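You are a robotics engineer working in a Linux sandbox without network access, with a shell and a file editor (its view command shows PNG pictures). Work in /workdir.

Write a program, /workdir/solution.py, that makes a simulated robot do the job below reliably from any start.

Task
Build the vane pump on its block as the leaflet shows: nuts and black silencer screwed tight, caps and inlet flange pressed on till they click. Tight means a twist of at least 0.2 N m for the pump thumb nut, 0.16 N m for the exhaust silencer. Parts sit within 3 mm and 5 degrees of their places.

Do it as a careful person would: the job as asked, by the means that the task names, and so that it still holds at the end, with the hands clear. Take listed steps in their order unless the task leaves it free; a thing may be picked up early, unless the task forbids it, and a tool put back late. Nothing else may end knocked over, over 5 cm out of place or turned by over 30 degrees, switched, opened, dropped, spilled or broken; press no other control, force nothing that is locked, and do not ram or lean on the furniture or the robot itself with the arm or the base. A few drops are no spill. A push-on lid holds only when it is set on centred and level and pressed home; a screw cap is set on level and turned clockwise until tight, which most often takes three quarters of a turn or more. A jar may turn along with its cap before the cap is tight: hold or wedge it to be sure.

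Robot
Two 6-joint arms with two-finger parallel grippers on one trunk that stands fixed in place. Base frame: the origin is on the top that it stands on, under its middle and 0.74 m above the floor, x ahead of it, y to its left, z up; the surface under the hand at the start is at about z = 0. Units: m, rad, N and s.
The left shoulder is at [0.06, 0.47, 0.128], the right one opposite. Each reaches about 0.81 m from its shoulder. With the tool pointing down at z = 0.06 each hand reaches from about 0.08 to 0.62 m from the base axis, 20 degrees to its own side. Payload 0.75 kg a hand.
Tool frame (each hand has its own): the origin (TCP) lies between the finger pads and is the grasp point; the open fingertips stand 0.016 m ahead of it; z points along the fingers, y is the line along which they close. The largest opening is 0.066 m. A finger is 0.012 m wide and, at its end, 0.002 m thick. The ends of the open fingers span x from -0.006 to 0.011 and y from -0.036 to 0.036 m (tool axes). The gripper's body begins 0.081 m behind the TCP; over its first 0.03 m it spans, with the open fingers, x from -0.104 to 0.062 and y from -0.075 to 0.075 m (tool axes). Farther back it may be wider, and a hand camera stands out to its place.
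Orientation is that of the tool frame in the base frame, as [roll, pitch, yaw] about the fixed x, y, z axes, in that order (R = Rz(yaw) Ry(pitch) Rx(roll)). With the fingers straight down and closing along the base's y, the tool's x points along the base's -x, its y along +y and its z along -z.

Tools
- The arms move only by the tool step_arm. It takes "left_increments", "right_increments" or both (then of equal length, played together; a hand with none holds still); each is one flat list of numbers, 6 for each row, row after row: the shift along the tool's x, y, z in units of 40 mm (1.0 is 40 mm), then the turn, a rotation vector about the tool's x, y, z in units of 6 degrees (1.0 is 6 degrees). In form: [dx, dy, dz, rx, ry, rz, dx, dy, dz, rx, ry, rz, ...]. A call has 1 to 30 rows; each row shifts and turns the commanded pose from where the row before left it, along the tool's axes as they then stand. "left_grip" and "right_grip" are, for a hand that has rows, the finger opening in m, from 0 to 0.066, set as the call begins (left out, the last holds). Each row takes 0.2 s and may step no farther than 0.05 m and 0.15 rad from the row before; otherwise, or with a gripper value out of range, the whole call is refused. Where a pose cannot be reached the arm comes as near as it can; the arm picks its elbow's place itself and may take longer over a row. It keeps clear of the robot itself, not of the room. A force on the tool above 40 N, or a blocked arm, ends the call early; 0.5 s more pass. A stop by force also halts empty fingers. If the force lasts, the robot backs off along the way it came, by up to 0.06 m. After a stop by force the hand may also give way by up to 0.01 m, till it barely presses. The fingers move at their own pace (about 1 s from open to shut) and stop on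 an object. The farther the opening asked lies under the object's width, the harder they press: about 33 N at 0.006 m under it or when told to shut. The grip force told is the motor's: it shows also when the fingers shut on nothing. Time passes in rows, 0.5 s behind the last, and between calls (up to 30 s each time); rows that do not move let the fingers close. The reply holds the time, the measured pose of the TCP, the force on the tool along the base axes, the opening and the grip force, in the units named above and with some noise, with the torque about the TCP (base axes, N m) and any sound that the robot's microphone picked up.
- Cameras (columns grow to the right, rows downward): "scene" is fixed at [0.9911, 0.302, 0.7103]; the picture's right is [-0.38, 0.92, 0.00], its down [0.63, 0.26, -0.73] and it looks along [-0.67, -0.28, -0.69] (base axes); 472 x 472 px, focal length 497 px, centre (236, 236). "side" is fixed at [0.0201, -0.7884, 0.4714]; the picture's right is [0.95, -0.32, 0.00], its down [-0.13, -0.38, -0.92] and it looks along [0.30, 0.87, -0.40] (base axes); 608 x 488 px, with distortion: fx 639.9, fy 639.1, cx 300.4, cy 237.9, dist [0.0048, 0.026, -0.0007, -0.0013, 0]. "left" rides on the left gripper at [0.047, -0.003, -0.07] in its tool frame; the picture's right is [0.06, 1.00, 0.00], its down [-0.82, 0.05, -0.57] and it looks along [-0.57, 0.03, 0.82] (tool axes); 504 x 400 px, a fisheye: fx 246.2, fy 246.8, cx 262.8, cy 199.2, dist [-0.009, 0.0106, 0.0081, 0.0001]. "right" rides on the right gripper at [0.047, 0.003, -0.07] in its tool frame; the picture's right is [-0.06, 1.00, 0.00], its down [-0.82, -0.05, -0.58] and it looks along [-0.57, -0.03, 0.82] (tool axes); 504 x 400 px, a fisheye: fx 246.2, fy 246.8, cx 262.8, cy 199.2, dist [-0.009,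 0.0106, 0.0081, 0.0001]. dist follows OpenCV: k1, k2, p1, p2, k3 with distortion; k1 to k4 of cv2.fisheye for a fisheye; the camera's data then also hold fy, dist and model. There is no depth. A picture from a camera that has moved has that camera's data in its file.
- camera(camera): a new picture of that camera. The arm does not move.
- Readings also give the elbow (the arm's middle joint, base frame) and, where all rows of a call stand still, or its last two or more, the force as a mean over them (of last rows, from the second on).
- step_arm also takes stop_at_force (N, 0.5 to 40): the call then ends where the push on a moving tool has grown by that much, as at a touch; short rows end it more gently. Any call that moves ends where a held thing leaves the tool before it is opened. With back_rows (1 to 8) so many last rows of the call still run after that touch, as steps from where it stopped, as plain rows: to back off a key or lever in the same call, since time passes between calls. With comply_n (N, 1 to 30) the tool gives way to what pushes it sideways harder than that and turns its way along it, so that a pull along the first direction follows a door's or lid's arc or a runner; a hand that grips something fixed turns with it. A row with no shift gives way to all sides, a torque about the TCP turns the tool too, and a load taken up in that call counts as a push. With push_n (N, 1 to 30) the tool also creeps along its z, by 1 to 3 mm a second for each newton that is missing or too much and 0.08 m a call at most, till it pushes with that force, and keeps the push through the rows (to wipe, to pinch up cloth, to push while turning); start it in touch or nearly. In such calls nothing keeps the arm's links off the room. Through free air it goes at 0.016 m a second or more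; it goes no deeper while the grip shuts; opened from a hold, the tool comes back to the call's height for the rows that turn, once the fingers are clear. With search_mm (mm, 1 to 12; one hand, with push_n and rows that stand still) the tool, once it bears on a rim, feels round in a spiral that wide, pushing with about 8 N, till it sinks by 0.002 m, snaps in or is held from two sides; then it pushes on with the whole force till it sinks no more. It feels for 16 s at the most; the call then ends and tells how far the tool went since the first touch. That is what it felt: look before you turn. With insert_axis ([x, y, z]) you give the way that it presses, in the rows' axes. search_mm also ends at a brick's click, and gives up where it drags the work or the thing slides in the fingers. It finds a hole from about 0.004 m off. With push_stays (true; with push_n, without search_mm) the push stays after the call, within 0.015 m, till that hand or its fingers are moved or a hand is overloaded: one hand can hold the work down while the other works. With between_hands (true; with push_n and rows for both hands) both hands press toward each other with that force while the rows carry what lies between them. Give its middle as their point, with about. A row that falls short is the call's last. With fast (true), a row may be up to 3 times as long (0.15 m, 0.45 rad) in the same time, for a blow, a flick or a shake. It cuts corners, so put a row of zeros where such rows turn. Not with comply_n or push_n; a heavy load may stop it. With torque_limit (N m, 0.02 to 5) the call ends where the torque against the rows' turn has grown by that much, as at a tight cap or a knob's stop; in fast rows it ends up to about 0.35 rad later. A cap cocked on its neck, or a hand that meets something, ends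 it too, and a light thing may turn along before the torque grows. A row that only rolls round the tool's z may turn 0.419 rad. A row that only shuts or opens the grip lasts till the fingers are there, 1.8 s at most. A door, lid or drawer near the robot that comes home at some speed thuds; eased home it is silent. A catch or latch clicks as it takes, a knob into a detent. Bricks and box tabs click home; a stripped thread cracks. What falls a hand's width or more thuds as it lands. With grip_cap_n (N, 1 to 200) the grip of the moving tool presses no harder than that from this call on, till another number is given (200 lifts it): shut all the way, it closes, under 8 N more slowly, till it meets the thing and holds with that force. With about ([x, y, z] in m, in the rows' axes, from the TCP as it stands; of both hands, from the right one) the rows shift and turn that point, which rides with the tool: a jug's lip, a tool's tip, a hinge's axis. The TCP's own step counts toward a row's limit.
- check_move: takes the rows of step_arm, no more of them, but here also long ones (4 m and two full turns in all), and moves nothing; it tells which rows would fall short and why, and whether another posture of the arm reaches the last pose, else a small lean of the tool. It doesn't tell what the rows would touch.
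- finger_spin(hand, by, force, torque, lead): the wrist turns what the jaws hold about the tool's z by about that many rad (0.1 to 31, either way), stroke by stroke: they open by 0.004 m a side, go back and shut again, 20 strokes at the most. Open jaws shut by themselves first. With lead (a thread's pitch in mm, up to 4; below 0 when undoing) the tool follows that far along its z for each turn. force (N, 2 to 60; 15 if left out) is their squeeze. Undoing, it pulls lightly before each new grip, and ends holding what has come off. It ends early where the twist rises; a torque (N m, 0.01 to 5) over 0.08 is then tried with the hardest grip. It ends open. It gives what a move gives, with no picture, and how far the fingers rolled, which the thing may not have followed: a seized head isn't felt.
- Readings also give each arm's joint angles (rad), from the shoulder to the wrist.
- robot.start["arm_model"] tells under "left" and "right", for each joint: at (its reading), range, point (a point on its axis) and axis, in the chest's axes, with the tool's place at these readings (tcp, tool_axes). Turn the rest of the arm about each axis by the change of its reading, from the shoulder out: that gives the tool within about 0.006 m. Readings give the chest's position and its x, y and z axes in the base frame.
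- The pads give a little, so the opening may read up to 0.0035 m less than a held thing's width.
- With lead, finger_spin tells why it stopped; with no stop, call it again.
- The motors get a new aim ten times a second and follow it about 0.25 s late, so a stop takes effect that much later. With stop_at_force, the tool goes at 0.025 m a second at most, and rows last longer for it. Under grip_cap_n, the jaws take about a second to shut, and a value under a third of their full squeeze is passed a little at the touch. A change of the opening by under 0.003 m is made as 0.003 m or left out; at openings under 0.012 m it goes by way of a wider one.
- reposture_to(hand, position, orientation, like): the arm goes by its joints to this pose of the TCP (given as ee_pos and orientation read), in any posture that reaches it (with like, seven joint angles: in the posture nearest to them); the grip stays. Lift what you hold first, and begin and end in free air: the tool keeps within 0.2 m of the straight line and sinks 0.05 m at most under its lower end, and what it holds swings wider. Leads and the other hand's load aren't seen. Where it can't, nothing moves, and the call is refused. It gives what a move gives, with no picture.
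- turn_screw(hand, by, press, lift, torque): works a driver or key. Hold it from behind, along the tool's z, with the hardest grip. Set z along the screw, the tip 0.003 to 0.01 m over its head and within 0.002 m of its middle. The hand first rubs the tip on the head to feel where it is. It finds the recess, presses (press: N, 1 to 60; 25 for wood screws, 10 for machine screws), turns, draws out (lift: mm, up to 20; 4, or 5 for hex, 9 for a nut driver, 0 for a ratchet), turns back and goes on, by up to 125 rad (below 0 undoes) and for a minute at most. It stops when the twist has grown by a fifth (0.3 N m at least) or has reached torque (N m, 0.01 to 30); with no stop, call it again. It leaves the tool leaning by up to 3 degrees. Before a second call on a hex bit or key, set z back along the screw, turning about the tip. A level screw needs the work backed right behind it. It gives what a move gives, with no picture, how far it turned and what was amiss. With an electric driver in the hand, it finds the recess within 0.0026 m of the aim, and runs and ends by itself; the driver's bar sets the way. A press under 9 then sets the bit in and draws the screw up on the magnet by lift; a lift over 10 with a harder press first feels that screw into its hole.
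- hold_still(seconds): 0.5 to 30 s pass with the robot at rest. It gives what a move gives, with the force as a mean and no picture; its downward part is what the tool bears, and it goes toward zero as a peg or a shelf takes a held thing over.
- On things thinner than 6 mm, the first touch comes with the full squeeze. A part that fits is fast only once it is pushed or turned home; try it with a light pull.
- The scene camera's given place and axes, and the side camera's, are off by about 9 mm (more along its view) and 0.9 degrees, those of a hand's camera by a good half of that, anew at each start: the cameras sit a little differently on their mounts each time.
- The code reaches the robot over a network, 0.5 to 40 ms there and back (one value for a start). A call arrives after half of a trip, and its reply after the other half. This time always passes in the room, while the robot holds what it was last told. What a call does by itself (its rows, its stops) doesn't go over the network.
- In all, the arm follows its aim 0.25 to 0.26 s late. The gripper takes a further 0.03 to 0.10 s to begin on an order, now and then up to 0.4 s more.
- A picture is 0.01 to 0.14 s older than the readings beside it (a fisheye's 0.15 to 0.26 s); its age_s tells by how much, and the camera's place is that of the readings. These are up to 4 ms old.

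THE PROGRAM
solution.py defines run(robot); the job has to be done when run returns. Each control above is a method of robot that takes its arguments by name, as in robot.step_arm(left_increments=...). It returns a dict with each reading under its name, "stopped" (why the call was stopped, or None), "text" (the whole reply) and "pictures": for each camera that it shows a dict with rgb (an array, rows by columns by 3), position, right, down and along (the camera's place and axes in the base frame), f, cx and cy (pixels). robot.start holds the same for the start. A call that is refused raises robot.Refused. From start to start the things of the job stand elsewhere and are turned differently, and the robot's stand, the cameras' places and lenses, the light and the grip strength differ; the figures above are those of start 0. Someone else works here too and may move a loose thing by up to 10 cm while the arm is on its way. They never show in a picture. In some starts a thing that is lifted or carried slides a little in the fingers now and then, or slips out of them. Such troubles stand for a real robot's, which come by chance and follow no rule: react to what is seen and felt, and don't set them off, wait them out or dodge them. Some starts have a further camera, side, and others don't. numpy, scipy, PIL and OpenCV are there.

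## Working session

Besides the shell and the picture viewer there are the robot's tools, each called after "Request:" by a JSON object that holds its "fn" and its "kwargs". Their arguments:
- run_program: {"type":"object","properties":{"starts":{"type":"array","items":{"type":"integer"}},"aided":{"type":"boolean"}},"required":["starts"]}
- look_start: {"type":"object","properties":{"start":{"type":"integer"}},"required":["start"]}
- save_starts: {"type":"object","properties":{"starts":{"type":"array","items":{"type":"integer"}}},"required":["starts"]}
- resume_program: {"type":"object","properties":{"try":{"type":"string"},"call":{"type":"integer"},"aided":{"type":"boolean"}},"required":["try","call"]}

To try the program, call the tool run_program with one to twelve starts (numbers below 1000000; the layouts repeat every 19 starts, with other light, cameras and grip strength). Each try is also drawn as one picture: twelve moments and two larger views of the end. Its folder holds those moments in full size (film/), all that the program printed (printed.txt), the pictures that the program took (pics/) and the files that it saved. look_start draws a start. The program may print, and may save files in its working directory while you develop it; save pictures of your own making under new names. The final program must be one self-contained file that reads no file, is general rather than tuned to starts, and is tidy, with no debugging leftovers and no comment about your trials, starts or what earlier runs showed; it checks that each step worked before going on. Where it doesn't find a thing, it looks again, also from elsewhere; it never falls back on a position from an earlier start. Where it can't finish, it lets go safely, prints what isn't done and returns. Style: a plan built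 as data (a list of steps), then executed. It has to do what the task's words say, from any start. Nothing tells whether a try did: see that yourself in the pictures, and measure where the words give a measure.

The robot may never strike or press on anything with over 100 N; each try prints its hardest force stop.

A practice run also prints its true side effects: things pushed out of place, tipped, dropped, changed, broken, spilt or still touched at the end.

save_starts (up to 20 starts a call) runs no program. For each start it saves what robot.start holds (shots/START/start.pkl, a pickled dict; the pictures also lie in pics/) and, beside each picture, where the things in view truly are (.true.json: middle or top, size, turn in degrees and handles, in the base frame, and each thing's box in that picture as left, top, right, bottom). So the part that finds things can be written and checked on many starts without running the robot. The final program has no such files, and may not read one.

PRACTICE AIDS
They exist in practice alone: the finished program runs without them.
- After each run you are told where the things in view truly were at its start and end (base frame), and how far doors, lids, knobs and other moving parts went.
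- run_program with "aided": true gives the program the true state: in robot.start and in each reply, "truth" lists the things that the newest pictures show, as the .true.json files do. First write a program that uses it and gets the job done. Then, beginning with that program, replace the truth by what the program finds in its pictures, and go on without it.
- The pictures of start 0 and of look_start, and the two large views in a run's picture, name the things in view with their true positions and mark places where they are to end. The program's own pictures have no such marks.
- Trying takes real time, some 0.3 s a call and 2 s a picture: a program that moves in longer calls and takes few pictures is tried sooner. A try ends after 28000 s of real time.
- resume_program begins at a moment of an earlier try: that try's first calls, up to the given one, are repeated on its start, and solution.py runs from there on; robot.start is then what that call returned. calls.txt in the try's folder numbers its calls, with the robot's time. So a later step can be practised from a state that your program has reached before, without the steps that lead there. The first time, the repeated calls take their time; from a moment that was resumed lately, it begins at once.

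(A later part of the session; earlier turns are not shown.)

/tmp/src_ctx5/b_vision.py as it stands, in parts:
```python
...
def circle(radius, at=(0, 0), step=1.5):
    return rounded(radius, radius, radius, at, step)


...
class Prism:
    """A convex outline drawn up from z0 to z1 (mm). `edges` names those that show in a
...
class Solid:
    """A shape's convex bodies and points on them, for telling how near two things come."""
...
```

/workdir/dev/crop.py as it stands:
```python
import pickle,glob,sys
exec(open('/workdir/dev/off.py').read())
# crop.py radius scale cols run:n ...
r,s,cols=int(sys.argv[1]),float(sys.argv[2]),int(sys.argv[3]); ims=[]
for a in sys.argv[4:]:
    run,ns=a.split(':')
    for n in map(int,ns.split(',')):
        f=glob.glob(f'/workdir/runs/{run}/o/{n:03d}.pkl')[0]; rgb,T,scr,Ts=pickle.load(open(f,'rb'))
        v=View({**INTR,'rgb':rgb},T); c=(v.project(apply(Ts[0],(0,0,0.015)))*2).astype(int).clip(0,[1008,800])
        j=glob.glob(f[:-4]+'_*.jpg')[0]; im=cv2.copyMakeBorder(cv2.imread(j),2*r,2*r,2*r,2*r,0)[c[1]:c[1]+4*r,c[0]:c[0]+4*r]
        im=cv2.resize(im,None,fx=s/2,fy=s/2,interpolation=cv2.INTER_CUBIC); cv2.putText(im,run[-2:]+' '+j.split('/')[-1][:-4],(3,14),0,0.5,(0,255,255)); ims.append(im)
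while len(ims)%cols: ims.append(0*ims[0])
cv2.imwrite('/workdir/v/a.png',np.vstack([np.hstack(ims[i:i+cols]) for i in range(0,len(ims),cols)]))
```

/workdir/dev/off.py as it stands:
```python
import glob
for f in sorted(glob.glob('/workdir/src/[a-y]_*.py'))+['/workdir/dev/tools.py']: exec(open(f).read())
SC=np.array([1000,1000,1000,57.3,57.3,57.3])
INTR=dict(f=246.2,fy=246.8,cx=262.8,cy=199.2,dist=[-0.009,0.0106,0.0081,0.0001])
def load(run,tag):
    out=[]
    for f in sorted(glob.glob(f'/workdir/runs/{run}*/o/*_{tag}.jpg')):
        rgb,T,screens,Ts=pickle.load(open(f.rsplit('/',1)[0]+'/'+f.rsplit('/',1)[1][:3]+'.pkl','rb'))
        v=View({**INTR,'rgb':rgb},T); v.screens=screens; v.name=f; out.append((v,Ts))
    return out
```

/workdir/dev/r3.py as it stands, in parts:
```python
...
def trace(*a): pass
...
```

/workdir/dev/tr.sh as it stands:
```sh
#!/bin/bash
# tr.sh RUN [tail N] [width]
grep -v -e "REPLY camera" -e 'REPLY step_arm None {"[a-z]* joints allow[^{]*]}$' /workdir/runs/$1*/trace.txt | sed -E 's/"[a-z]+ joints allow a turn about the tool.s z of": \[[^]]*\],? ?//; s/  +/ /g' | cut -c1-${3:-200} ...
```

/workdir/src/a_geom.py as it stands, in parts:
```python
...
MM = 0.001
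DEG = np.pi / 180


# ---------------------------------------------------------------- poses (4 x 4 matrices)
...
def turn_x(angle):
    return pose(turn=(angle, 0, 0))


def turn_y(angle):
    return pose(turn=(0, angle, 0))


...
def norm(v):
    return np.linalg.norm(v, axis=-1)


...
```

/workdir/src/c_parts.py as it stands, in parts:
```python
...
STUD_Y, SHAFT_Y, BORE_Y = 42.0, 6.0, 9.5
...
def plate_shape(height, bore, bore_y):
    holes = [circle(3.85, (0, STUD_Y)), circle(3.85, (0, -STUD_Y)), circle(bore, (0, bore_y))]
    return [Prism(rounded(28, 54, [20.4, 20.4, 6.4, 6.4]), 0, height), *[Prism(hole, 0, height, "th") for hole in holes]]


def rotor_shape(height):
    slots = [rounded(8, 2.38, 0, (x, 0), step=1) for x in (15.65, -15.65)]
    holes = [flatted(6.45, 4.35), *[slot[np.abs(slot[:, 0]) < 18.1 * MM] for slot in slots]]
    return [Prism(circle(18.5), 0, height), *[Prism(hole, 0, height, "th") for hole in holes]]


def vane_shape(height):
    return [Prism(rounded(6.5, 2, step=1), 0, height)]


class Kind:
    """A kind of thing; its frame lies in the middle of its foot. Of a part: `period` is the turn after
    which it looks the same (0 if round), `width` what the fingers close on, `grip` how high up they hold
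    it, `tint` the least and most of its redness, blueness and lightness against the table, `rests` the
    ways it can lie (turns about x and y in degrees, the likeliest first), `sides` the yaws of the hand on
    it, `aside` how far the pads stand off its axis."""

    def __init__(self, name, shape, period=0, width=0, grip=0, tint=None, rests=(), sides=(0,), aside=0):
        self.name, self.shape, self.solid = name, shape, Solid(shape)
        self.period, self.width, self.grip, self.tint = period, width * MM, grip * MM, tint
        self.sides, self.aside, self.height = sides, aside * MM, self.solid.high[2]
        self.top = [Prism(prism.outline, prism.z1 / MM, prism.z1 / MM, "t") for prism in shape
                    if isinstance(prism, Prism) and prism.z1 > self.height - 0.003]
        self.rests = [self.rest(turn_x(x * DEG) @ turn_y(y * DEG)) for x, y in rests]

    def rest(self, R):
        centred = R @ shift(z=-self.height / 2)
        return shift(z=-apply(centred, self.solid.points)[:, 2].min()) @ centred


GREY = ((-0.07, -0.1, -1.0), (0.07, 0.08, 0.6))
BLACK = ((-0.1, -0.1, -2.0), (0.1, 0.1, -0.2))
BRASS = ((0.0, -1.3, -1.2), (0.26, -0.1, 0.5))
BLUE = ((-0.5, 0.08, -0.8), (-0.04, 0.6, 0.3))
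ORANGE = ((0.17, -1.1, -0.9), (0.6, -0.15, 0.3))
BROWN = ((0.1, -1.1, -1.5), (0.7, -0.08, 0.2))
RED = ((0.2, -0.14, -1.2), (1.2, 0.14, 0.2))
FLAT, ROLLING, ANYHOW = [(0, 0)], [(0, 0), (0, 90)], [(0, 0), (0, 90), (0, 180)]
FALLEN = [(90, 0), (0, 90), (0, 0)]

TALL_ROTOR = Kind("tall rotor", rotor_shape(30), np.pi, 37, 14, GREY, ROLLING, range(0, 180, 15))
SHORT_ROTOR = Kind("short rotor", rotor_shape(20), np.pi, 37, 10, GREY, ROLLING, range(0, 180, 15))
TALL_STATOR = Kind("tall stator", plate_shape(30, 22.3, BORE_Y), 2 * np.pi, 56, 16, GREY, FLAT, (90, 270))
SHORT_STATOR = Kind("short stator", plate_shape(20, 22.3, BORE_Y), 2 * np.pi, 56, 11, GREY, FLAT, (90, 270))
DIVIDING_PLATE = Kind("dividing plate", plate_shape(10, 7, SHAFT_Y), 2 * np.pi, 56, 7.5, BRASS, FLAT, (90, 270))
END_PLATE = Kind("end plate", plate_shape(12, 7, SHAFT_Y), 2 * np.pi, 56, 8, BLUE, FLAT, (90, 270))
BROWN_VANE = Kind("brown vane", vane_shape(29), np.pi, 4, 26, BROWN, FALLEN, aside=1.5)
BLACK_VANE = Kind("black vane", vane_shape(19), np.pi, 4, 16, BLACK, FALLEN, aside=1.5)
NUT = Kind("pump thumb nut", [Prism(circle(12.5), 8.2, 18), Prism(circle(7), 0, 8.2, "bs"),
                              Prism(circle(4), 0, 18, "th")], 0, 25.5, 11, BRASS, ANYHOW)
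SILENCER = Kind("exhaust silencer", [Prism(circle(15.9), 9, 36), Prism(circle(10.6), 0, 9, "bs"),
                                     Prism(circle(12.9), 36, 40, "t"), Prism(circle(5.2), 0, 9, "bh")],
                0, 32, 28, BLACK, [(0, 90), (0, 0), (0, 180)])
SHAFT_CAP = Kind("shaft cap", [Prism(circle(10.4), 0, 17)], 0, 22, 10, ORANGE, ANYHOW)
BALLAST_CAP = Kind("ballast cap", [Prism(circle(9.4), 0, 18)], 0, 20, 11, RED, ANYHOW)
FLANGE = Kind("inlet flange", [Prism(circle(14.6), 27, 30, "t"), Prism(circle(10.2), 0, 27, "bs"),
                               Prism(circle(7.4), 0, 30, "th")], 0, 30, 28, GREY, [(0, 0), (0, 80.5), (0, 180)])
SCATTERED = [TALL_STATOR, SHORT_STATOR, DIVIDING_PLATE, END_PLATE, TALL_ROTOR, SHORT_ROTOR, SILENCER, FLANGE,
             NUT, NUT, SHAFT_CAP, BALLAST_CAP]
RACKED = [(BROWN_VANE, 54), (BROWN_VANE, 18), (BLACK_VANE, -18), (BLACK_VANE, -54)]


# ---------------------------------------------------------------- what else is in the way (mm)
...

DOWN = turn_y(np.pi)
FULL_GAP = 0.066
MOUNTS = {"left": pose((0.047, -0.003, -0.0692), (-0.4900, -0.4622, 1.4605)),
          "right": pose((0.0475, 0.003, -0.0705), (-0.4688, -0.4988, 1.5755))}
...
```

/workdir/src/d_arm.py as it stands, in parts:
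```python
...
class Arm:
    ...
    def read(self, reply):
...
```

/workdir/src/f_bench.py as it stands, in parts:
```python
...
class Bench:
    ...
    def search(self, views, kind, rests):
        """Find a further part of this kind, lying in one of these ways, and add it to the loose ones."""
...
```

View /workdir/v/a.png

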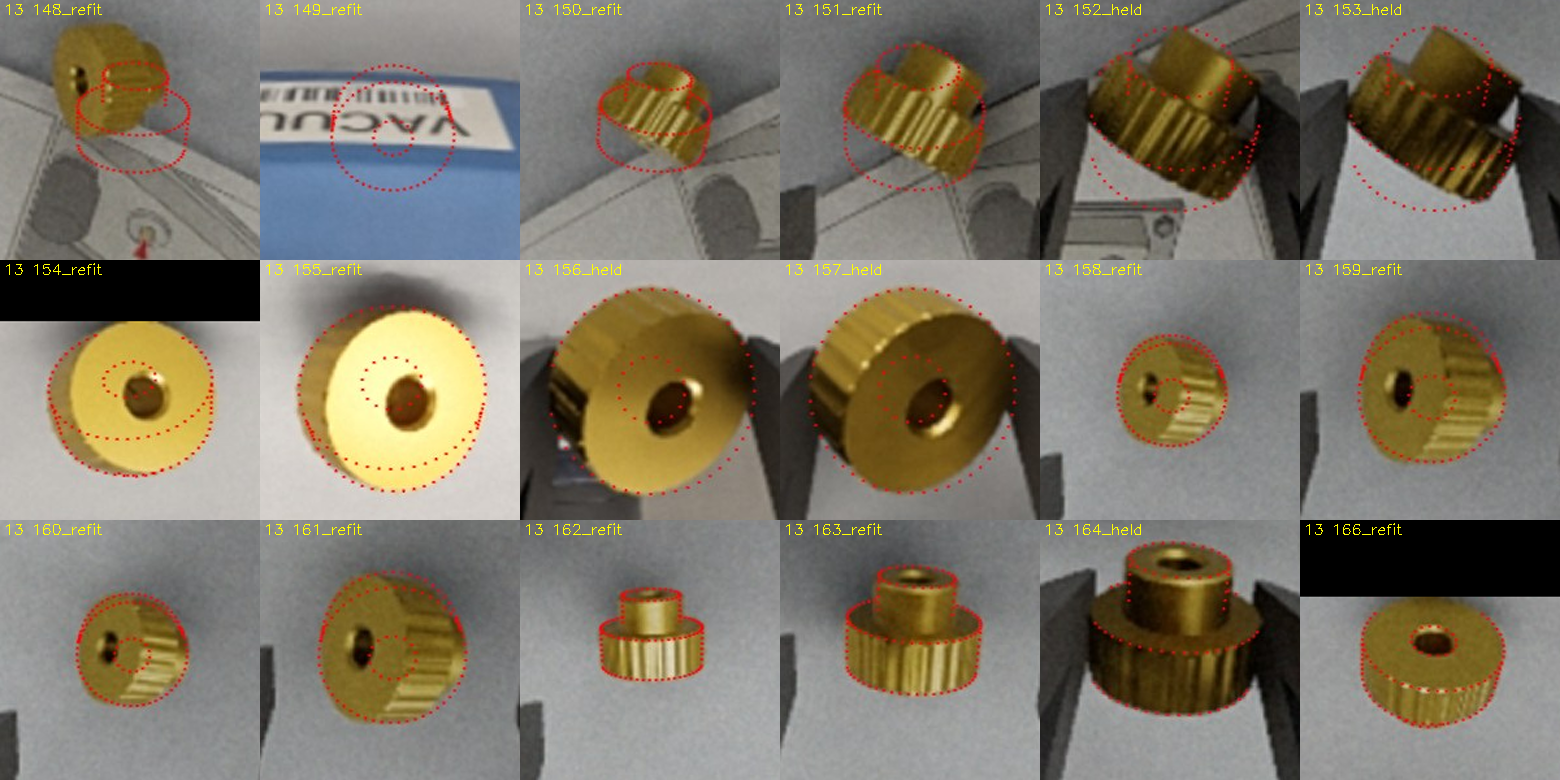

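```bash
cd /workdir && python3 dev/crop.py 50 2.6 6 034_start215:24,25,26,28,30,32,34,38,42,86,92,95,96,98,100,160,162,165; dev/tr.sh 034_start215 3000 140 | sed -n '/===== 1/,/\[194\]/p' | tail -48
```

```text
[1383] block 0.84 104 [ 0.01 0.24 -0.41 -0.06 -0.14 0.03] 385
[1383] inspect shaft cap 0.68 0.99 14 [-0.14 -0.84 -0.02 0.13 -0.07 -0. ] [9.1 9.4 1.9] True 386
[1383] CHECKPOINT
[1383] ===== 14 press the ballast cap 2519.3
[1383] route ballast cap ['left 4/4 (0.2,0.3) [0.26 0.05]']
[1389] refit ballast cap 0.83 0.98 [ 0.95 -0.16 0.66 0.02 0.09 -0. ] 387
[1391] refit ballast cap 0.75 0.96 [-0.6 -0.32 -0.09 -0. 0.05 -0. ] 388
[1395] settle 3 [-1.08 0.53 -0.89]
[1398] held 18.6 10.2 0.85 0.58 [ 0.46 -0.55 0.58 0.08 -0.12 0.01] 389
[1400] held 18.6 10.1 0.84 0.57 [-0.08 -0.03 0.01 0. -0.13 -0. ] 390
[1400] block 0.77 81 [ 0.25 0.2 0.72 -0.01 0.03 0.07] 391
[1402] settle 2 [-0.32 -1.42 1.71]
[1403] held 18.6 10.2 0.85 0.57 [-0.02 -0.02 0.05 0.02 -0.12 0. ] 392
[1403] block 0.75 75 [ 0.19 0.05 -0.08 -0.03 0.05 0.13] 393
[1405] settle 2 [-0.33 -2.23 1.36]
[1406] lower 40 [-0.99 0.03 -0.47] [ 0.5 -1.9 6.2]
[1407] lower 31 [ 0.16 -0.48 1.22] [ 0.4 -2.5 8.6]
[1408] lower 31 [ 0.03 -0.37 1.89] [-5.5 12. 1. ]
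[1409] held 18.6 6.6 0.82 0.4 [ 0.05 0. -0.06 -0.03 -0.03 -0. ] 394
[1409] block 0.66 53 [ 0.7 0.46 -0.23 -0.18 0.19 0.28] 395
[1409] INSERTED [-0.04 -0.52 -4.07 0.02 -0.19 -0.17]
[1410] REPLY step_arm None {'heard': 'snap'}
[1410] pressed 0.005 snap [ 0.5 -4.3 18.3] [-0.27 -0.53 -0.4 ]
[1415] block 0.77 95 [ 0.49 0. -0.02 0.05 -0.01 0.13] 396
[1415] inspect ballast cap 0.87 0.99 14 [0.22 0.01 0.3 0.07 0.07 0. ] [12.4 9.9 5.6 2.5] True 397
[1415] CHECKPOINT
[1415] ===== 15 press the inlet flange 2579.4
[1415] route inlet flange ['left 0/0 (0.0,0.0) [0.26 0.1 ]']
[1420] refit inlet flange 0.61 0.99 [-0.27 -0.08 -0.41 0.01 0.07 -0. ] 398
[1422] refit inlet flange 0.6 0.99 [-0.62 0.03 0.44 -0.04 -0.04 0. ] 399
[1424] settle 1 [-0.72 0.36 -0.21]
[1427] held 28.3 12.5 0.57 0.78 [-0.67 -0.37 0.42 0.06 0.36 0. ] 400
[1429] held 28.3 12.1 0.55 0.78 [-0.04 0.19 -0.08 -0.03 0.16 -0.01] 401
[1429] block 0.7 92 [ 0.96 -0.62 0.75 -0.04 0.04 -0.03] 402
[1430] settle 1 [-0.01 -0.19 1.45]
[1431] held 28.3 13.9 0.63 0.78 [ 0. -0.05 -0.02 -0.01 0.12 -0. ] 403
[1431] block 0.68 90 [ 0.27 -0.08 0.5 0.29 0.11 -0.03] 404
[1433] settle 2 [ 0.47 -0.29 0.25]
[1434] lower 40 [ 0.8 -0.61 -0.47] [ 1. -1. 5.4]
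[1435] lower 32 [ 0.68 -1.39 1.86] [ 3.3 -5.1 12.8]
[1436] held 28.3 13.3 0.74 0.64 [-0.07 0.03 0.12 0.07 0.03 -0.01] 405
[1436] block 0.68 87 [ 0.21 -1.12 0.48 0.06 0.09 -0.31] 406
[1436] INSERTED [ 0.5 -0.51 -4. 0.03 -0.04 -0.03]
[1437] pressed 0.005 [ 0.6 1.2 14.4] [ 0.96 -1.12 0.65]
[1438] REPLY step_arm None {'heard': 'snap'}
[1438] pressed 0.009 snap [ 2.7 -1.5 17.7] [ 1.28 -1.35 -2.94]
[1443] block 0.66 108 [ 0.8 -0.5 0.22 0.06 0.18 -0.01] 407
[1443] inspect inlet flange 0.57 0.99 15 [-0.33 0.16 0.59 -0.04 0.03 -0. ] [8.6 8.4 7.1 1.2] True 408
```

View /workdir/v/a.png

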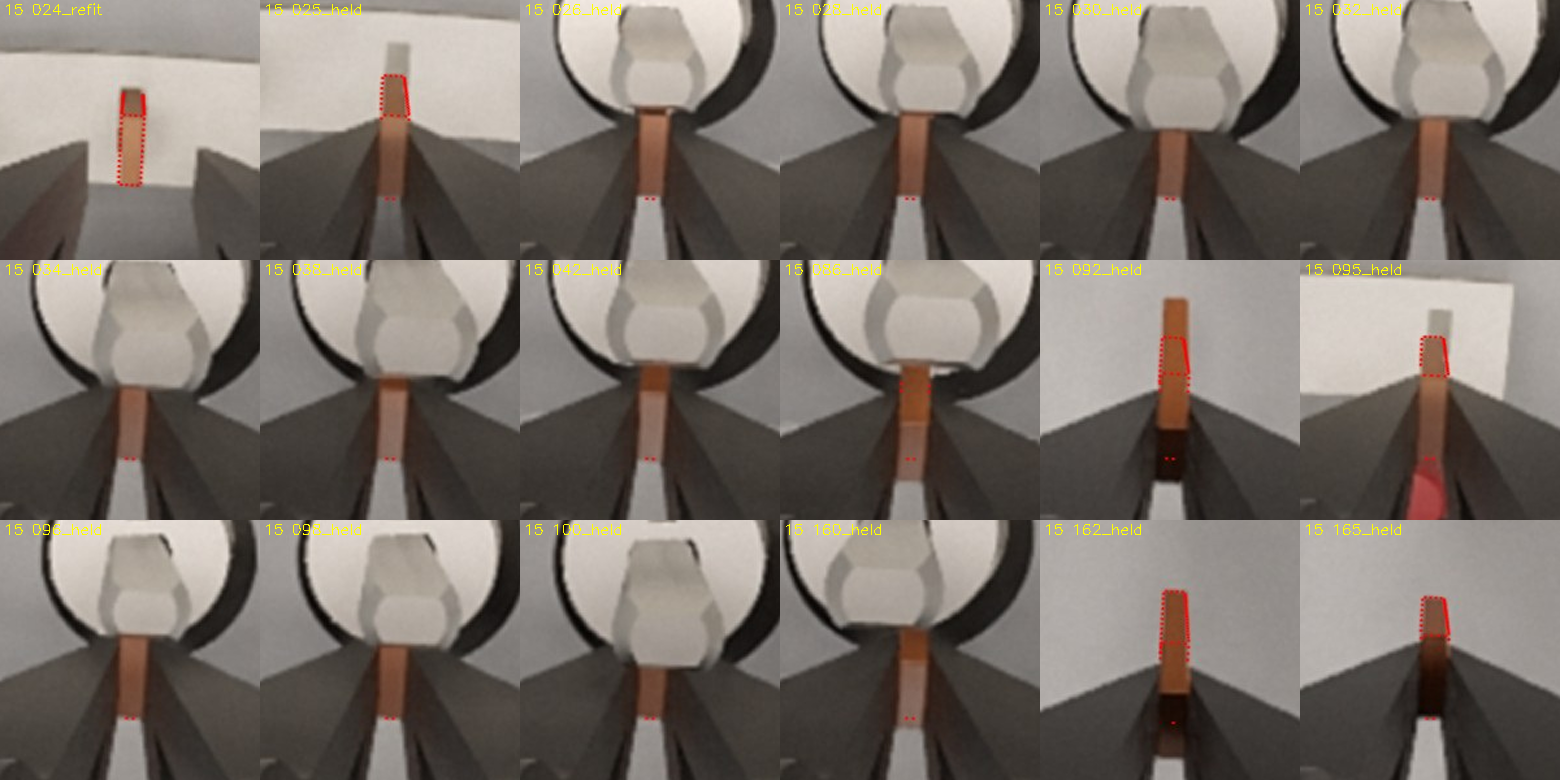

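```bash
cd /workdir && cat > dev/ins.py <<'E'
import sys,glob,re
pat=sys.argv[2] if len(sys.argv)>2 else 'vane'
for run in sorted(sum((glob.glob(f'/workdir/runs/{r}*') for r in sys.argv[1].split(',')),[])):
    step=None; out=[]
    for l in open(run+'/trace.txt'):
        if '=====' in l:
            if step and re.search(pat,step) : print(run[-8:],step[:22],*out[:9])
            step=l.split('=====')[1].strip(); out=[]
        elif 'route' in l: out.append(re.findall(r"'(\w)\w+ (\d+/\d+)",l)[-1][0]+re.findall(r"'(\w)\w+ (\d+/\d+)",l)[-1][1])
        elif 'INSERTED' in l: out.append('('+' '.join(f'{float(x):.1f}' for x in re.findall(r'-?\d+\.\d*',l.split('INSERTED')[1])[:3])+')')
    if step and re.search(pat,step): print(run[-8:],step[:22],*out[:9])
E
python3 dev/ins.py 033,034 vane; python3 dev/ins.py 034 'rotor|stator|plate' | awk -F'(' 'NF>2'; python3 dev/ins.py 034 'nut|silencer'
```

```text
3_start1 2 stack the brown vane l8/7 (0.9 -0.3 -3.0)
3_start2 2 stack the brown vane l8/7 (-0.3 0.2 -3.7)
3_start2 3 stack the brown vane l8/8 (-0.5 2.2 16.6) (0.8 -0.8 -1.8)
3_start3 2 stack the brown vane l8/7 (-0.7 -1.6 16.1) (0.2 0.8 -4.1)
3_start3 3 stack the brown vane l8/8 (-1.0 -0.5 -2.7) l8/8
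3_start5 2 stack the brown vane l8/7 (-0.0 0.1 -3.3)
3_start5 3 stack the brown vane l8/8 (-0.7 2.3 16.5) (-0.0 -0.1 -2.8)
3_start5 7 stack the black vane l0/0 (-0.5 0.8 -1.6)
3_start5 8 stack the black vane r0/0 (0.5 1.0 -2.9)
start209 2 stack the brown vane l8/7 (-0.1 -0.1 -3.4)
start209 3 stack the brown vane l8/8 (0.4 1.3 13.8) (0.1 2.0 13.7) (-0.9 3.1 13.8) (-2.4 4.1 13.9) (-0.1 3.4 13.8) (-0.1 2.2 13.7) (-0.6 0.6 13.7) (-1.1 -0.6 -3.4)
start209 7 stack the black vane l0/0 (-0.4 1.3 -3.2)
start209 8 stack the black vane l0/0 (-0.7 0.9 -1.2)
start210 2 stack the brown vane l8/8 (0.3 1.2 -2.0)
start210 3 stack the brown vane l8/7 (0.7 -0.8 -1.0)
start210 7 stack the black vane l0/0 (-0.4 0.2 -4.4)
start210 8 stack the black vane l0/0 (0.0 0.0 -3.4)
start211 2 stack the brown vane l8/8 (0.2 -0.1 -4.1)
start211 3 stack the brown vane l8/7 (0.3 -0.2 -2.2)
start211 7 stack the black vane l0/0
start212 2 stack the brown vane l8/7 (-0.4 -0.8 -2.3)
start212 3 stack the brown vane l8/8 (-0.1 -0.7 -3.9)
start212 7 stack the black vane l0/0 (0.3 -0.2 -2.4)
start212 8 stack the black vane l0/0 (0.4 0.7 -1.7)
start213 2 stack the brown vane l8/8 (0.1 -0.1 -2.9)
start213 3 stack the brown vane l8/7 (-0.6 0.5 -1.6)
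start213 7 stack the black vane l0/0 (0.6 -1.2 -1.8)
start213 8 stack the black vane l0/0 (0.4 -0.3 -3.2)
start215 2 stack the brown vane l8/8 (0.8 0.3 15.7) (1.6 -0.4 14.5) (3.9 -0.8 12.5) (4.2 0.4 15.0) (4.7 -0.3 11.6) (4.3 3.9 14.8) (4.0 4.2 14.7) (4.0 2.6 14.6)
start215 3 stack the brown vane l8/8 l8/8 l8/8 l8/8 (-1.9 1.0 15.0) (0.8 -0.4 -2.1)
start215 7 stack the black vane l0/0 (-0.1 -0.6 -2.4)
start215 8 stack the black vane l0/0 (1.0 -1.3 -3.4)
start209 6 stack the short stat r22/23 (1.2 -1.6 38.5) (2.6 -0.6 38.7) (1.6 -1.1 38.4) (1.9 -2.6 38.4) (-0.3 -2.2 37.8) (-1.2 -1.3 37.6) (-0.2 -0.9 37.4) (0.6 0.3 0.0)
start209 9 stack the end plate  r23/23 (0.2 -2.0 22.8) (0.5 -0.4 0.3)
start209 10 screw the pump thum r7/8 (-0.8 -0.4 1.3)
start209 11 screw the pump thum l0/0 l0/0 (0.2 0.4 -0.4)
start209 12 screw the exhaust s r0/0 r0/0 r0/0 r0/0 r0/0 r0/0 (0.3 0.0 -0.3)
start210 10 screw the pump thum l4/4 (-0.3 0.1 -0.6)
start210 11 screw the pump thum l0/0 l0/0 (-0.4 0.1 0.3)
start210 12 screw the exhaust s l0/0 l0/0 l0/0 l0/0 (0.1 0.3 0.1)
start212 10 screw the pump thum l0/0 (-0.2 -0.4 -0.8)
start212 11 screw the pump thum l0/0 l0/0 (0.4 0.3 -0.0)
start212 12 screw the exhaust s l0/0 l0/0 l0/0 (-0.1 0.1 0.2)
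start213 10 screw the pump thum l4/4 (-0.1 0.0 -0.9)
start213 11 screw the pump thum l0/0 l0/0 l0/0 l0/0 l0/0 l0/0 l0/0 l0/0 l0/0
start213 12 screw the exhaust s l0/0 l0/0 (0.3 -0.1 -0.0)
start215 10 screw the pump thum r4/4 r4/4 r4/4 r4/4 r4/4 r4/4 r4/4 (-0.7 -0.5 -0.8)
start215 11 screw the pump thum l0/0 l0/0 (0.0 0.1 -0.4)
start215 12 screw the exhaust s r0/0 r0/0 (0.3 -0.0 -0.3)
```

```bash
cd /workdir && dev/tr.sh 034_start215 3000 140 | sed -n '/===== 2 /,/^\[194\]/p' | grep -v " held " | head -50; dev/tr.sh 034_start209 3000 140 | sed -n '/===== 3 /,/===== 4/p' | grep -v " held " | head -70
```

```text
[144] ===== 2 stack the brown vane 330.6
[144] route brown vane ['left 8/8 (0.1,0.7) [0.35 0.06]']
[150] refit brown vane 0.7 0.7 [ 0.32 0.02 -0.06 0.02 0.02 -0.18] 23
[152] refit brown vane 0.57 0.82 [ 0.02 -0.26 0.18 -0. 0.02 0.15] 24
[155] settle 2 [ 0.45 -0.07 0.41]
[160] block 0.75 127 [-0.2 0.02 0.01 0.13 0.28 -0.04] 27
[162] settle 2 [ 0.28 -0.49 2.31]
[163] block 0.76 128 [-0.13 -0.09 -0.45 0.09 0.24 0.02] 29
[165] settle 2 [-0.39 -0.17 1.89]
[166] lower 61 [-1.14 1.38 1.89] [-1.9 1.2 7.2]
[167] lower 52 [2.31 0.4 6.66] [ 3.1 -4.1 4.8]
[168] block 0.77 121 [ 1.22 0.03 -3.66 0.06 0.12 0.1 ] 31
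[168] INSERTED [ 0.82 0.27 15.74 -0.43 -0.34 -0.01]
[170] block 0.73 118 [-0.14 0.24 0.24 0.12 0.31 0.09] 33
[172] settle 2 [-0.52 1.27 1.07]
[173] lower 60 [0.61 0.11 2.9 ] [ 1.5 -1.8 6.1]
[174] lower 51 [ 3.12 -1.06 9.14] [ 10.9 -11. 19. ]
[175] block 0.75 117 [ 1.18 -0.3 -1.29 -0.13 0.14 0.08] 35
[175] INSERTED [ 1.58 -0.36 14.47 -0.35 -0.36 0.13]
[177] block 0.75 120 [-0.1 -0.15 -0.31 0.11 0.27 -0.06] 37
[178] settle 1 [ 0.25 -0.36 1.19]
[179] lower 58 [0.46 0.04 2.08] [ 0.9 -1. 8.3]
[180] lower 49 [ 3.84 -0.95 8.62] [ 11. -10.7 18.6]
[181] block 0.75 114 [ 0.94 -0.26 -1.54 -0.02 0.16 0.07] 39
[181] INSERTED [ 3.87 -0.79 12.5 -0.42 -0.88 -0.16]
[183] block 0.77 117 [-0.02 -0.04 -0.19 0.07 0.26 0.07] 41
[185] settle 2 [ 3.78 1.99 -0.73]
[186] lower 55 [4.05 0.5 6.63] [ 13.5 -13.8 12.2]
[187] block 0.77 116 [ 0.31 -0.84 -0.78 -0.13 0.22 -0. ] 43
[187] INSERTED [ 4.23 0.39 15.01 -0.47 -0.67 0.33]
[189] block 0.77 117 [ 0.52 -0.3 -1.36 -0.02 0.18 -0.03] 45
[191] settle 2 [ 4.37 3.28 -0.5 ]
[192] lower 56 [4.37 2.48 5.21] [ 12.4 -11.3 17.5]
[193] lower 47 [ 4.92 0.68 10.77] [-2.2 9.4 12.8]
[177] ===== 3 stack the brown vane 390.1
[177] route brown vane ['left 8/8 (0.1,0.7) [0.38 0.06]']
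[181] refit brown vane 0.74 0.7 [ 0.25 -0.22 -0.23 0.02 0.02 -0.37] 36
[183] refit brown vane 0.83 0.7 [0.79 0.2 0.38 0.07 0.04 0.1 ] 37
[187] settle 3 [-0.15 0.55 -0.55]
[194] block 0.5 87 [-0.14 -1.86 0.25 0.62 -0.16 -0.28] 40
[196] settle 2 [-0.15 -0.95 0.65]
[197] block 0.47 83 [ 0.33 -1.6 0.36 0.48 -0.3 -0.19] 42
[199] settle 2 [-0.95 -0.79 0.34]
[200] lower 61 [-1.92 0.87 0.82] [ 8.2 -14.6 14.4]
[201] lower 52 [-0.09 -0.93 9.95] [ 4.9 -9. 18.8]
[202] block 0.46 75 [ 0.63 -0.62 0.95 0.01 -0.4 0.2 ] 44
[202] INSERTED [ 0.37 1.34 13.78 0.38 0.52 -0.28]
[204] block 0.46 79 [ 0. -0.26 0.59 -0.02 -0.07 0.2 ] 46
[204] settle 0 [-0.38 0.29 -1.24]
[205] lower 56 [-0.81 -0.8 5.48] [ 6.1 -10.9 17.4]
[206] lower 47 [ 0.19 -1.86 14.57] [ 5. -9.5 22.3]
[207] block 0.46 76 [ 0.16 -0.22 1.03 0.03 -0.3 0.21] 48
[207] INSERTED [ 0.15 1.96 13.73 1.28 0.57 -0.09]
[209] block 0.48 81 [-0.68 -0.8 0.65 0.04 -0.16 0.06] 50
[211] settle 2 [-0.04 0.09 0.18]
[212] lower 58 [-0.72 -0.88 3.91] [ 4.5 -9.1 14.3]
[213] lower 49 [ 0.65 -2.61 13.04] [ 4.2 -8. 21.7]
[214] block 0.47 78 [ 0.28 -0.43 0.8 0.01 -0.2 0.14] 52
[214] INSERTED [-0.87 3.08 13.82 1.25 0.61 0.07]
[216] block 0.47 79 [-0.05 -0.26 1.05 0.07 -0.16 0.23] 54
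[218] settle 2 [-1.55 0.5 -1.09]
[219] lower 57 [ 0.52 -1.42 4.81] [-3.5 3.8 8.8]
[220] lower 48 [ 2.1 -3.11 13.82] [ 5.1 -9.2 22.8]
[221] block 0.46 76 [ 0.19 -0.35 0.65 -0.04 -0.19 0.09] 56
[221] INSERTED [-2.41 4.06 13.95 1.07 1.07 0.3 ]
[223] block 0.47 82 [ 0.05 -1.24 0.61 0.46 -0.26 -0.04] 58
[225] settle 2 [-0.22 -1.08 1.31]
[226] lower 59 [-0.41 -0.35 2.7 ] [-0.1 -1.3 10.1]
[227] lower 50 [ 1.14 -1.87 11.58] [ 3. -8. 18.5]
[228] block 0.45 75 [ 0.39 -0.34 0.75 0.09 -0.37 0.33] 60
[228] INSERTED [-0.14 3.36 13.77 0.53 0.55 -0.25]
[230] block 0.45 77 [ 0.03 -0.28 0.51 0.03 -0.16 0.15] 62
[232] settle 2 [ 0.21 -0.4 1.61]
[233] lower 59 [ 0.66 -0.81 2.76] [ 1.3 -3.1 9.7]
[234] lower 50 [ 1.76 -2.2 11.67] [ 6.8 -9.6 21.1]
[235] block 0.45 75 [ 0.45 -0.38 0.86 0.01 -0.24 0.09] 64
[235] INSERTED [-0.08 2.19 13.71 0.81 0.48 -0.16]
[237] block 0.43 73 [ 0.17 -1.44 0.63 0.5 -0.35 -0.17] 66
[239] settle 2 [ 0.21 -0.45 1.38]
[240] lower 59 [ 0.55 -0.41 2.82] [ 3.8 -5.3 11.8]
[241] lower 50 [ 1.25 -1.19 11.84] [ 5.3 -9.4 20.6]
[242] block 0.47 80 [ 0.39 -0.11 0.91 0.05 -0.33 0.1 ] 68
[242] INSERTED [-0.55 0.57 13.69 0.36 0.76 -0.12]
[244] block 0.44 78 [ 0.27 -0.43 0.83 0.06 -0.16 0.12] 70
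[246] settle 2 [ 0.07 -0.76 1.9 ]
[247] lower 59 [ 0.22 -1.03 1.69] [ 3.4 -4.8 6.4]
[248] lower 50 [ 0.63 -0.58 0.48] [-3.6 3.4 1.6]
[249] lower 42 [0.64 0.2 1.63] [ 2.8 -5.8 6.2]
[250] block 0.45 75 [ 0.18 0.31 -0.06 -0.03 -0.37 0.13] 72
[250] INSERTED [-1.13 -0.55 -3.42 -0.09 -0.24 -0.04]
[255] block 0.54 103 [ 0.99 -0.62 -0.23 0.08 -0.34 0.06] 73
[255] inspect brown vane 0.67 0.59 3 [ 0.41 0.49 -0.31 -0.03 0.02 -0.13] [2.2] True 74
[255] rotor 0.94 [29.04 6.78 35.44 -0.06 -0. 0.29]
[255] CHECKPOINT
[255] ===== 4 stack the dividing plate 503.0
```

```bash
cd /workdir && cat > dev/stat.py <<'E'
import sys,glob,re,collections,numpy as np
S=collections.defaultdict(list)
for run in sorted(sum((glob.glob(f'/workdir/runs/{r}*') for r in sys.argv[1].split(',')),[])):
    prev=''
    for l in open(run+'/trace.txt'):
        if '=====' in l: step=l.split('=====')[1].strip()[:24]
        m=re.match(r'\[\d+\] (refit|inspect) ([a-z ]+) ([\d.]+) ([\d.]+)',l)
        if m: S[m[1],m[2]].append(float(m[3]))
        if '] held' in l:
            v=[float(x) for x in re.findall(r'-?\d+\.\d*',l)]
            if np.linalg.norm(v[4:7])>1.8 or np.linalg.norm(v[7:10])>2: print(run[-3:],step,'FIRST' if 'settle' in prev and first else '',l.strip()[:110])
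            first=False
        if 'refit' in l: first=True
        prev=l
for k,v in sorted(S.items()): print(k,len(v),np.round(np.percentile(v,[0,10,50,100]),2))
E
python3 dev/stat.py 033,034
```

```text
rt5 13 press the shaft cap 1  [985] held 20.6 9.1 0.7 0.6 [-0.22 -0.9   1.8   0.06 -0.15 -0.  ] 242
209 3 stack the brown vane 3  [190] held 2.9 5.0 0.63 0.51 [ 3.9   0.08  2.94 -0.19 -0.01 -0.26] 38
209 3 stack the brown vane 3  [244] held 2.9 1.9 0.54 0.25 [-3.43 -0.02 -0.65 -0.01 -2.41 -0.02] 69
209 6 stack the short stator  [339] held 55.5 56.4 0.62 0.95 [-0.5  -1.74  0.2   0.28 -0.09  0.23] 99
209 12 screw the exhaust sil  [929] held 30.2 31.5 0.8 0.94 [ 0.99 -0.23  1.5   0.28 -0.07  0.27] 241
209 13 press the shaft cap 2  [1064] held 20.6 8.5 0.71 0.55 [-0.19 -0.37  1.77  0.01 -0.16  0.  ] 268
209 13 press the shaft cap 2  [1088] held 20.5 9.2 0.83 0.5 [-0.57 -1.79  1.79  0.27 -0.12 -0.03] 272
209 15 press the inlet flang  [1169] held 29.0 13.2 0.58 0.85 [ 0.83  0.76 -2.12  0.06  0.06  0.  ] 298
210 8 stack the black vane 6  [348] held 2.7 3.4 0.58 0.33 [ 0.9  -0.39  1.58 -0.26 -0.08  0.04] 95
210 11 screw the pump thumb   [617] held 25.0 15.8 0.93 0.66 [-0.49  0.07  2.84  0.1   0.05 -0.  ] 157
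210 12 screw the exhaust sil  [775] held 30.4 31.8 0.74 0.84 [ 1.63 -0.27  2.82 -0.01  0.1  -0.21] 179
210 13 press the shaft cap 1  [939] held 20.6 11.2 0.8 0.62 [-0.13  0.21  2.13 -0.13 -0.03 -0.  ] 211
210 15 press the inlet flang  [1004] held 28.1 14.7 0.56 0.84 [ 1.22 -0.16 -1.82  0.2   5.3  -0.  ] 238
211 6 stack the short stator  [323] held 55.7 48.5 0.65 0.91 [-0.97 -0.07  5.3   0.02  1.54 -0.33] 80
212 10 screw the pump thumb   [418] held 24.2 14.5 0.85 0.66 [-0.35  0.01  1.82  0.07  0.05 -0.  ] 124
212 11 screw the pump thumb   [603] held 24.6 18.5 0.88 0.8 [-0.15 -0.02  2.82  0.1   0.11  0.  ] 155
212 13 press the shaft cap 1  [910] held 20.7 9.2 0.71 0.59 [-0.54 -0.83  1.71 -0.2  -0.22  0.03] 206
212 15 press the inlet flang  [972] held 28.9 14.9 0.62 0.87 [ 0.58  1.75 -1.84 -0.31 -0.29 -0.02] 228
213 3 stack the brown vane 3  [176] held 2.7 4.0 0.72 0.36 [ 1.87  0.36 -0.22 -0.14  0.16  0.09] 38
213 6 stack the short stator  [284] held 55.5 54.3 0.73 0.91 [-1.82  0.01  4.18  0.01  1.06 -0.04] 74
213 10 screw the pump thumb   [408] held 24.3 15.3 0.85 0.68 [ 1.24 -0.01  1.41  0.08  0.12 -0.  ] 118
213 10 screw the pump thumb   [419] held 24.5 15.9 0.89 0.69 [ 0.16 -0.02  2.4   0.06  0.03 -0.01] 125
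213 11 screw the pump thumb   [887] held 25.0 19.9 0.95 0.8 [-0.12  0.04  1.97  0.04  0.06 -0.  ] 179
213 13 press the shaft cap 2  [1220] held 20.5 10.2 0.85 0.53 [-0.46  1.92  1.73 -0.06 -0.09  0.  ] 232
213 15 press the inlet flang  [1276] held 28.5 11.6 0.53 0.81 [ 0.92  0.63 -1.63 -0.09 -0.07 -0.  ] 254
213 15 press the inlet flang  [1284] held 28.3 17.6 0.68 0.86 [ 1.07 -0.13 -1.19  0.05  6.92 -0.01] 259
215 2 stack the brown vane 3  [409] held 2.8 8.5 0.83 0.52 [ 3.23 -0.11  2.24 -0.2   7.04 -0.15] 162
215 13 press the shaft cap 2  [1366] held 20.7 8.5 0.66 0.58 [-1.27 -0.55  1.66 -0.16 -0.17  0.06] 378
('inspect', 'ballast cap') 6 [0.81 0.82 0.86 0.92]
('inspect', 'black vane') 12 [0.51 0.58 0.68 0.81]
('inspect', 'brown vane') 36 [0.   0.   0.74 0.99]
('inspect', 'dividing plate') 7 [0.78 0.79 0.83 0.87]
('inspect', 'end plate') 6 [0.85 0.87 0.9  0.95]
('inspect', 'exhaust silencer') 12 [0.72 0.75 0.78 0.81]
('inspect', 'inlet flange') 6 [0.57 0.58 0.62 0.74]
('inspect', 'pump thumb nut') 24 [0.66 0.69 0.77 0.85]
('inspect', 'shaft cap') 6 [0.68 0.72 0.8  0.87]
('inspect', 'short rotor') 7 [0.76 0.77 0.84 0.87]
('inspect', 'short stator') 7 [0.78 0.79 0.84 0.91]
('inspect', 'tall rotor') 10 [0.63 0.68 0.74 0.78]
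('inspect', 'tall stator') 10 [0.81 0.85 0.86 0.89]
('refit', 'ballast cap') 14 [0.75 0.77 0.83 0.98]
('refit', 'black vane') 26 [0.41 0.56 0.72 0.8 ]
('refit', 'brown vane') 49 [0.57 0.63 0.76 0.95]
('refit', 'dividing plate') 14 [0.86 0.88 0.9  0.93]
('refit', 'end plate') 13 [0.13 0.78 0.82 0.92]
('refit', 'exhaust silencer') 35 [0.67 0.72 0.76 0.88]
('refit', 'inlet flange') 14 [0.53 0.59 0.73 0.89]
('refit', 'pump thumb nut') 64 [0.39 0.51 0.8  0.94]
('refit', 'shaft cap') 18 [0.02 0.7  0.77 0.89]
('refit', 'short rotor') 14 [0.71 0.71 0.78 0.87]
('refit', 'short stator') 16 [0.65 0.7  0.77 0.88]
('refit', 'tall rotor') 20 [0.66 0.73 0.75 0.88]
('refit', 'tall stator') 26 [0.15 0.7  0.76 0.83]
```

```bash
cd /workdir && cp -r src /tmp/src_034 && cat > dev/ed.py <<'E'
def sub(f,a,b):
    f='/workdir/src/'+f+'.py'; s=open(f).read(); assert s.count(a)==1,(f,a,s.count(a)); open(f,'w').write(s.replace(a,b))
def span(f,a,b,new):
    f='/workdir/src/'+f+'.py'; s=open(f).read(); i=s.index(a); j=s.index(b,i) if b else len(s); open(f,'w').write(s[:i]+new+s[j:])
E
python3 - <<'E'
exec(open('/workdir/dev/ed.py').read())
span('c_parts','class Kind:','    def rest(','''class Grip:
    """Where the pads close on a part: on this width, this high up, with the hand at one of these yaws,
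    and this far off the part's axis."""

    def __init__(self, width, height, sides=(0,), aside=0):
        self.width, self.height, self.sides, self.aside = width * MM, height * MM, sides, aside * MM
        self.openings = [min(max(self.width + spare, 0.013), FULL_GAP) for spare in (0.013, 0.008)]


class Kind:
    """A kind of thing; its frame lies in the middle of its foot. Of a part: `period` is the turn after
    which it looks the same (0 if round), `tint` the least and most of its redness, blueness and lightness
    against the table, `rests` the ways it can lie (turns about x and y in degrees, the likeliest first).
    It is built in with the first of its `grips`."""

    def __init__(self, name, shape, period=0, tint=None, rests=(), grips=()):
        self.name, self.shape, self.solid = name, shape, Solid(shape)
        self.period, self.tint, self.grips, self.height = period, tint, grips, self.solid.high[2]
        self.top = [Prism(prism.outline, prism.z1 / MM, prism.z1 / MM, "t") for prism in shape
                    if isinstance(prism, Prism) and prism.z1 > self.height - 0.003]
        self.rests = [self.rest(turn_x(x * DEG) @ turn_y(y * DEG)) for x, y in rests]

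''')
span('c_parts','FLAT, ROLLING','SCATTERED =','''FLAT, ROLLING, ANYHOW = [(0, 0)], [(0, 0), (0, 90)], [(0, 0), (0, 90), (0, 180)]
FALLEN = [(90, 0), (0, 90), (0, 0)]
ALL_ROUND, ACROSS = range(0, 180, 15), (90, 270)

TALL_ROTOR = Kind("tall rotor", rotor_shape(30), np.pi, GREY, ROLLING, [Grip(37, 14, ALL_ROUND)])
SHORT_ROTOR = Kind("short rotor", rotor_shape(20), np.pi, GREY, ROLLING, [Grip(37, 10, ALL_ROUND)])
TALL_STATOR = Kind("tall stator", plate_shape(30, 22.3, BORE_Y), 2 * np.pi, GREY, FLAT, [Grip(56, 16, ACROSS)])
SHORT_STATOR = Kind("short stator", plate_shape(20, 22.3, BORE_Y), 2 * np.pi, GREY, FLAT, [Grip(56, 11, ACROSS)])
DIVIDING_PLATE = Kind("dividing plate", plate_shape(10, 7, SHAFT_Y), 2 * np.pi, BRASS, FLAT, [Grip(56, 7.5, ACROSS)])
END_PLATE = Kind("end plate", plate_shape(12, 7, SHAFT_Y), 2 * np.pi, BLUE, FLAT, [Grip(56, 8, ACROSS)])
BROWN_VANE = Kind("brown vane", vane_shape(29), np.pi, BROWN, FALLEN, [Grip(4, 26, aside=1.5), Grip(13, 17, (90,))])
BLACK_VANE = Kind("black vane", vane_shape(19), np.pi, BLACK, FALLEN, [Grip(4, 16, aside=1.5), Grip(13, 11, (90,))])
NUT = Kind("pump thumb nut", [Prism(circle(12.5), 8.2, 18), Prism(circle(7), 0, 8.2, "bs"),
                              Prism(circle(3.6), 0, 18, "tbh")], 0, BRASS, ANYHOW + [(0, 56.1)], [Grip(25.5, 11)])
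SILENCER = Kind("exhaust silencer", [Prism(circle(15.9), 9, 36), Prism(circle(10.6), 0, 9, "bs"),
                                     Prism(circle(12.9), 36, 40, "t"), Prism(circle(5.2), 0, 9, "bh")],
                0, BLACK, [(0, 90), (0, 0), (0, 180)], [Grip(32, 28)])
SHAFT_CAP = Kind("shaft cap", [Prism(circle(10.4), 0, 17), Prism(circle(6.5), 0, 9, "bh")],
                 0, ORANGE, ANYHOW, [Grip(22, 10)])
BALLAST_CAP = Kind("ballast cap", [Prism(circle(9.4), 0, 18), Prism(circle(4), 0, 9, "bh")],
                   0, RED, ANYHOW, [Grip(20, 11)])
FLANGE = Kind("inlet flange", [Prism(circle(14.6), 27, 30), Prism(circle(10.2), 0, 27, "bs"),
                               Prism(circle(7.4), 0, 30, "tbh")],
              0, GREY, [(0, 0), (0, 80.5), (0, 180)], [Grip(30, 28), Grip(21, 11)])
''')
sub('c_parts','''DOWN = turn_y(np.pi)
FULL_GAP = 0.066
''','''DOWN = turn_y(np.pi)
''')
sub('a_geom','DEG = np.pi / 180\n','DEG = np.pi / 180\nFULL_GAP = 0.066\n')
E
grep -n "width\|kind.grip\|\.sides\|openings\|\.aside\|Thing(" src/*.py | grep -v "^src/[abc]_"
```

```text
src/d_arm.py:225:        return (max(self.held.kind.width - 0.006, 0.0012) < self.gap < self.held.kind.width + 0.003
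src/f_bench.py:34:        self.block = Thing(BLOCK, block)
src/f_bench.py:35:        self.fixtures = [self.block, Thing(TRUNK, np.eye(4)),
src/f_bench.py:36:                         *[Thing(ARM_FOOT, shift(SHOULDER[0], side * SHOULDER[1])) for side in (1, -1)]]
src/f_bench.py:37:        self.loose = [Thing(kind, block @ shift(RACK_X * MM, y * MM, RACK_FOOT * MM)) for kind, y in RACKED]
src/f_bench.py:116:            self.loose.append(Thing(kind, best.T))
src/f_bench.py:127:        self.fixtures.append(Thing(LEAFLET, best.T))
src/g_route.py:33:def openings(kind):
src/g_route.py:34:    return [min(max(kind.width + spare, 0.013), FULL_GAP) for spare in (0.013, 0.008)]
src/g_route.py:42:    for yaw in kind.sides:
src/g_route.py:44:            G = shift(z=kind.grip) @ lean(yaw, pitch) @ inv(PAD) @ shift(-kind.aside)
src/g_route.py:46:            if hand(round(openings(kind)[1] / MM)).apart(kind.solid, inv(G)) > 0:
src/g_route.py:97:        shut = self.room(arm, tool, kind.width, but)
src/g_route.py:98:        for extra, gap in zip((0, 0.15), openings(kind)) if shut > MM else ():
src/i_fit.py:13:    grip = apply(T, (0, 0, kind.grip))
src/i_fit.py:14:    across = T[1, :3] * [1, 1, 0] if len(kind.sides) > 2 or not kind.period else np.round(T[1, :3])
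src/i_fit.py:58:        arm.held = Thing(kind, inv(arm.tool()) @ part.T)
src/i_fit.py:83:        part, arm.held = Thing(arm.held.kind, arm.part()), None
src/i_fit.py:107:                 for T in self.router.stops(Thing(kind, arm.part())) for yaw in np.arange(4) * np.pi / 2]
src/i_fit.py:121:            part, leg = (part, legs[0]) if legs else self.router.aside(part)
src/i_fit.py:164:        return self.see_block(arm, view, Thing(arm.held.kind, arm.part()))
src/i_fit.py:239:            view, _ = self.block_view(arm, Thing(kind, seat))
src/i_fit.py:240:            fits = [self.locate(view, Thing(kind, at_height(seat, z)), 0.001, sunk)
src/i_fit.py:250:                return Thing(kind, fit.T)
src/j_fasten.py:12:                    and self.router.room(arm, T, openings(kind)[0], but) > 0.003)
src/j_fasten.py:51:        if arm.gap > step.kind.width - 0.004:
src/j_fasten.py:53:            torque = -arm.torque if arm.gap > step.kind.width - 0.004 else 0
src/j_fasten.py:56:        arm.grip(openings(step.kind)[0], grip_cap_n=200)
src/j_fasten.py:69:        self.travel(arm, in_reach(arm, raised(swung(grasp.tool, seat[:3, 3], first), 0.035)), openings(step.kind)[0])
src/j_fasten.py:73:            fit = self.locate(view, Thing(step.kind, at_height(seat, part.T[2, 3])), 0.0006)
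src/j_fasten.py:120:                arm.grip(openings(kind)[1])
```

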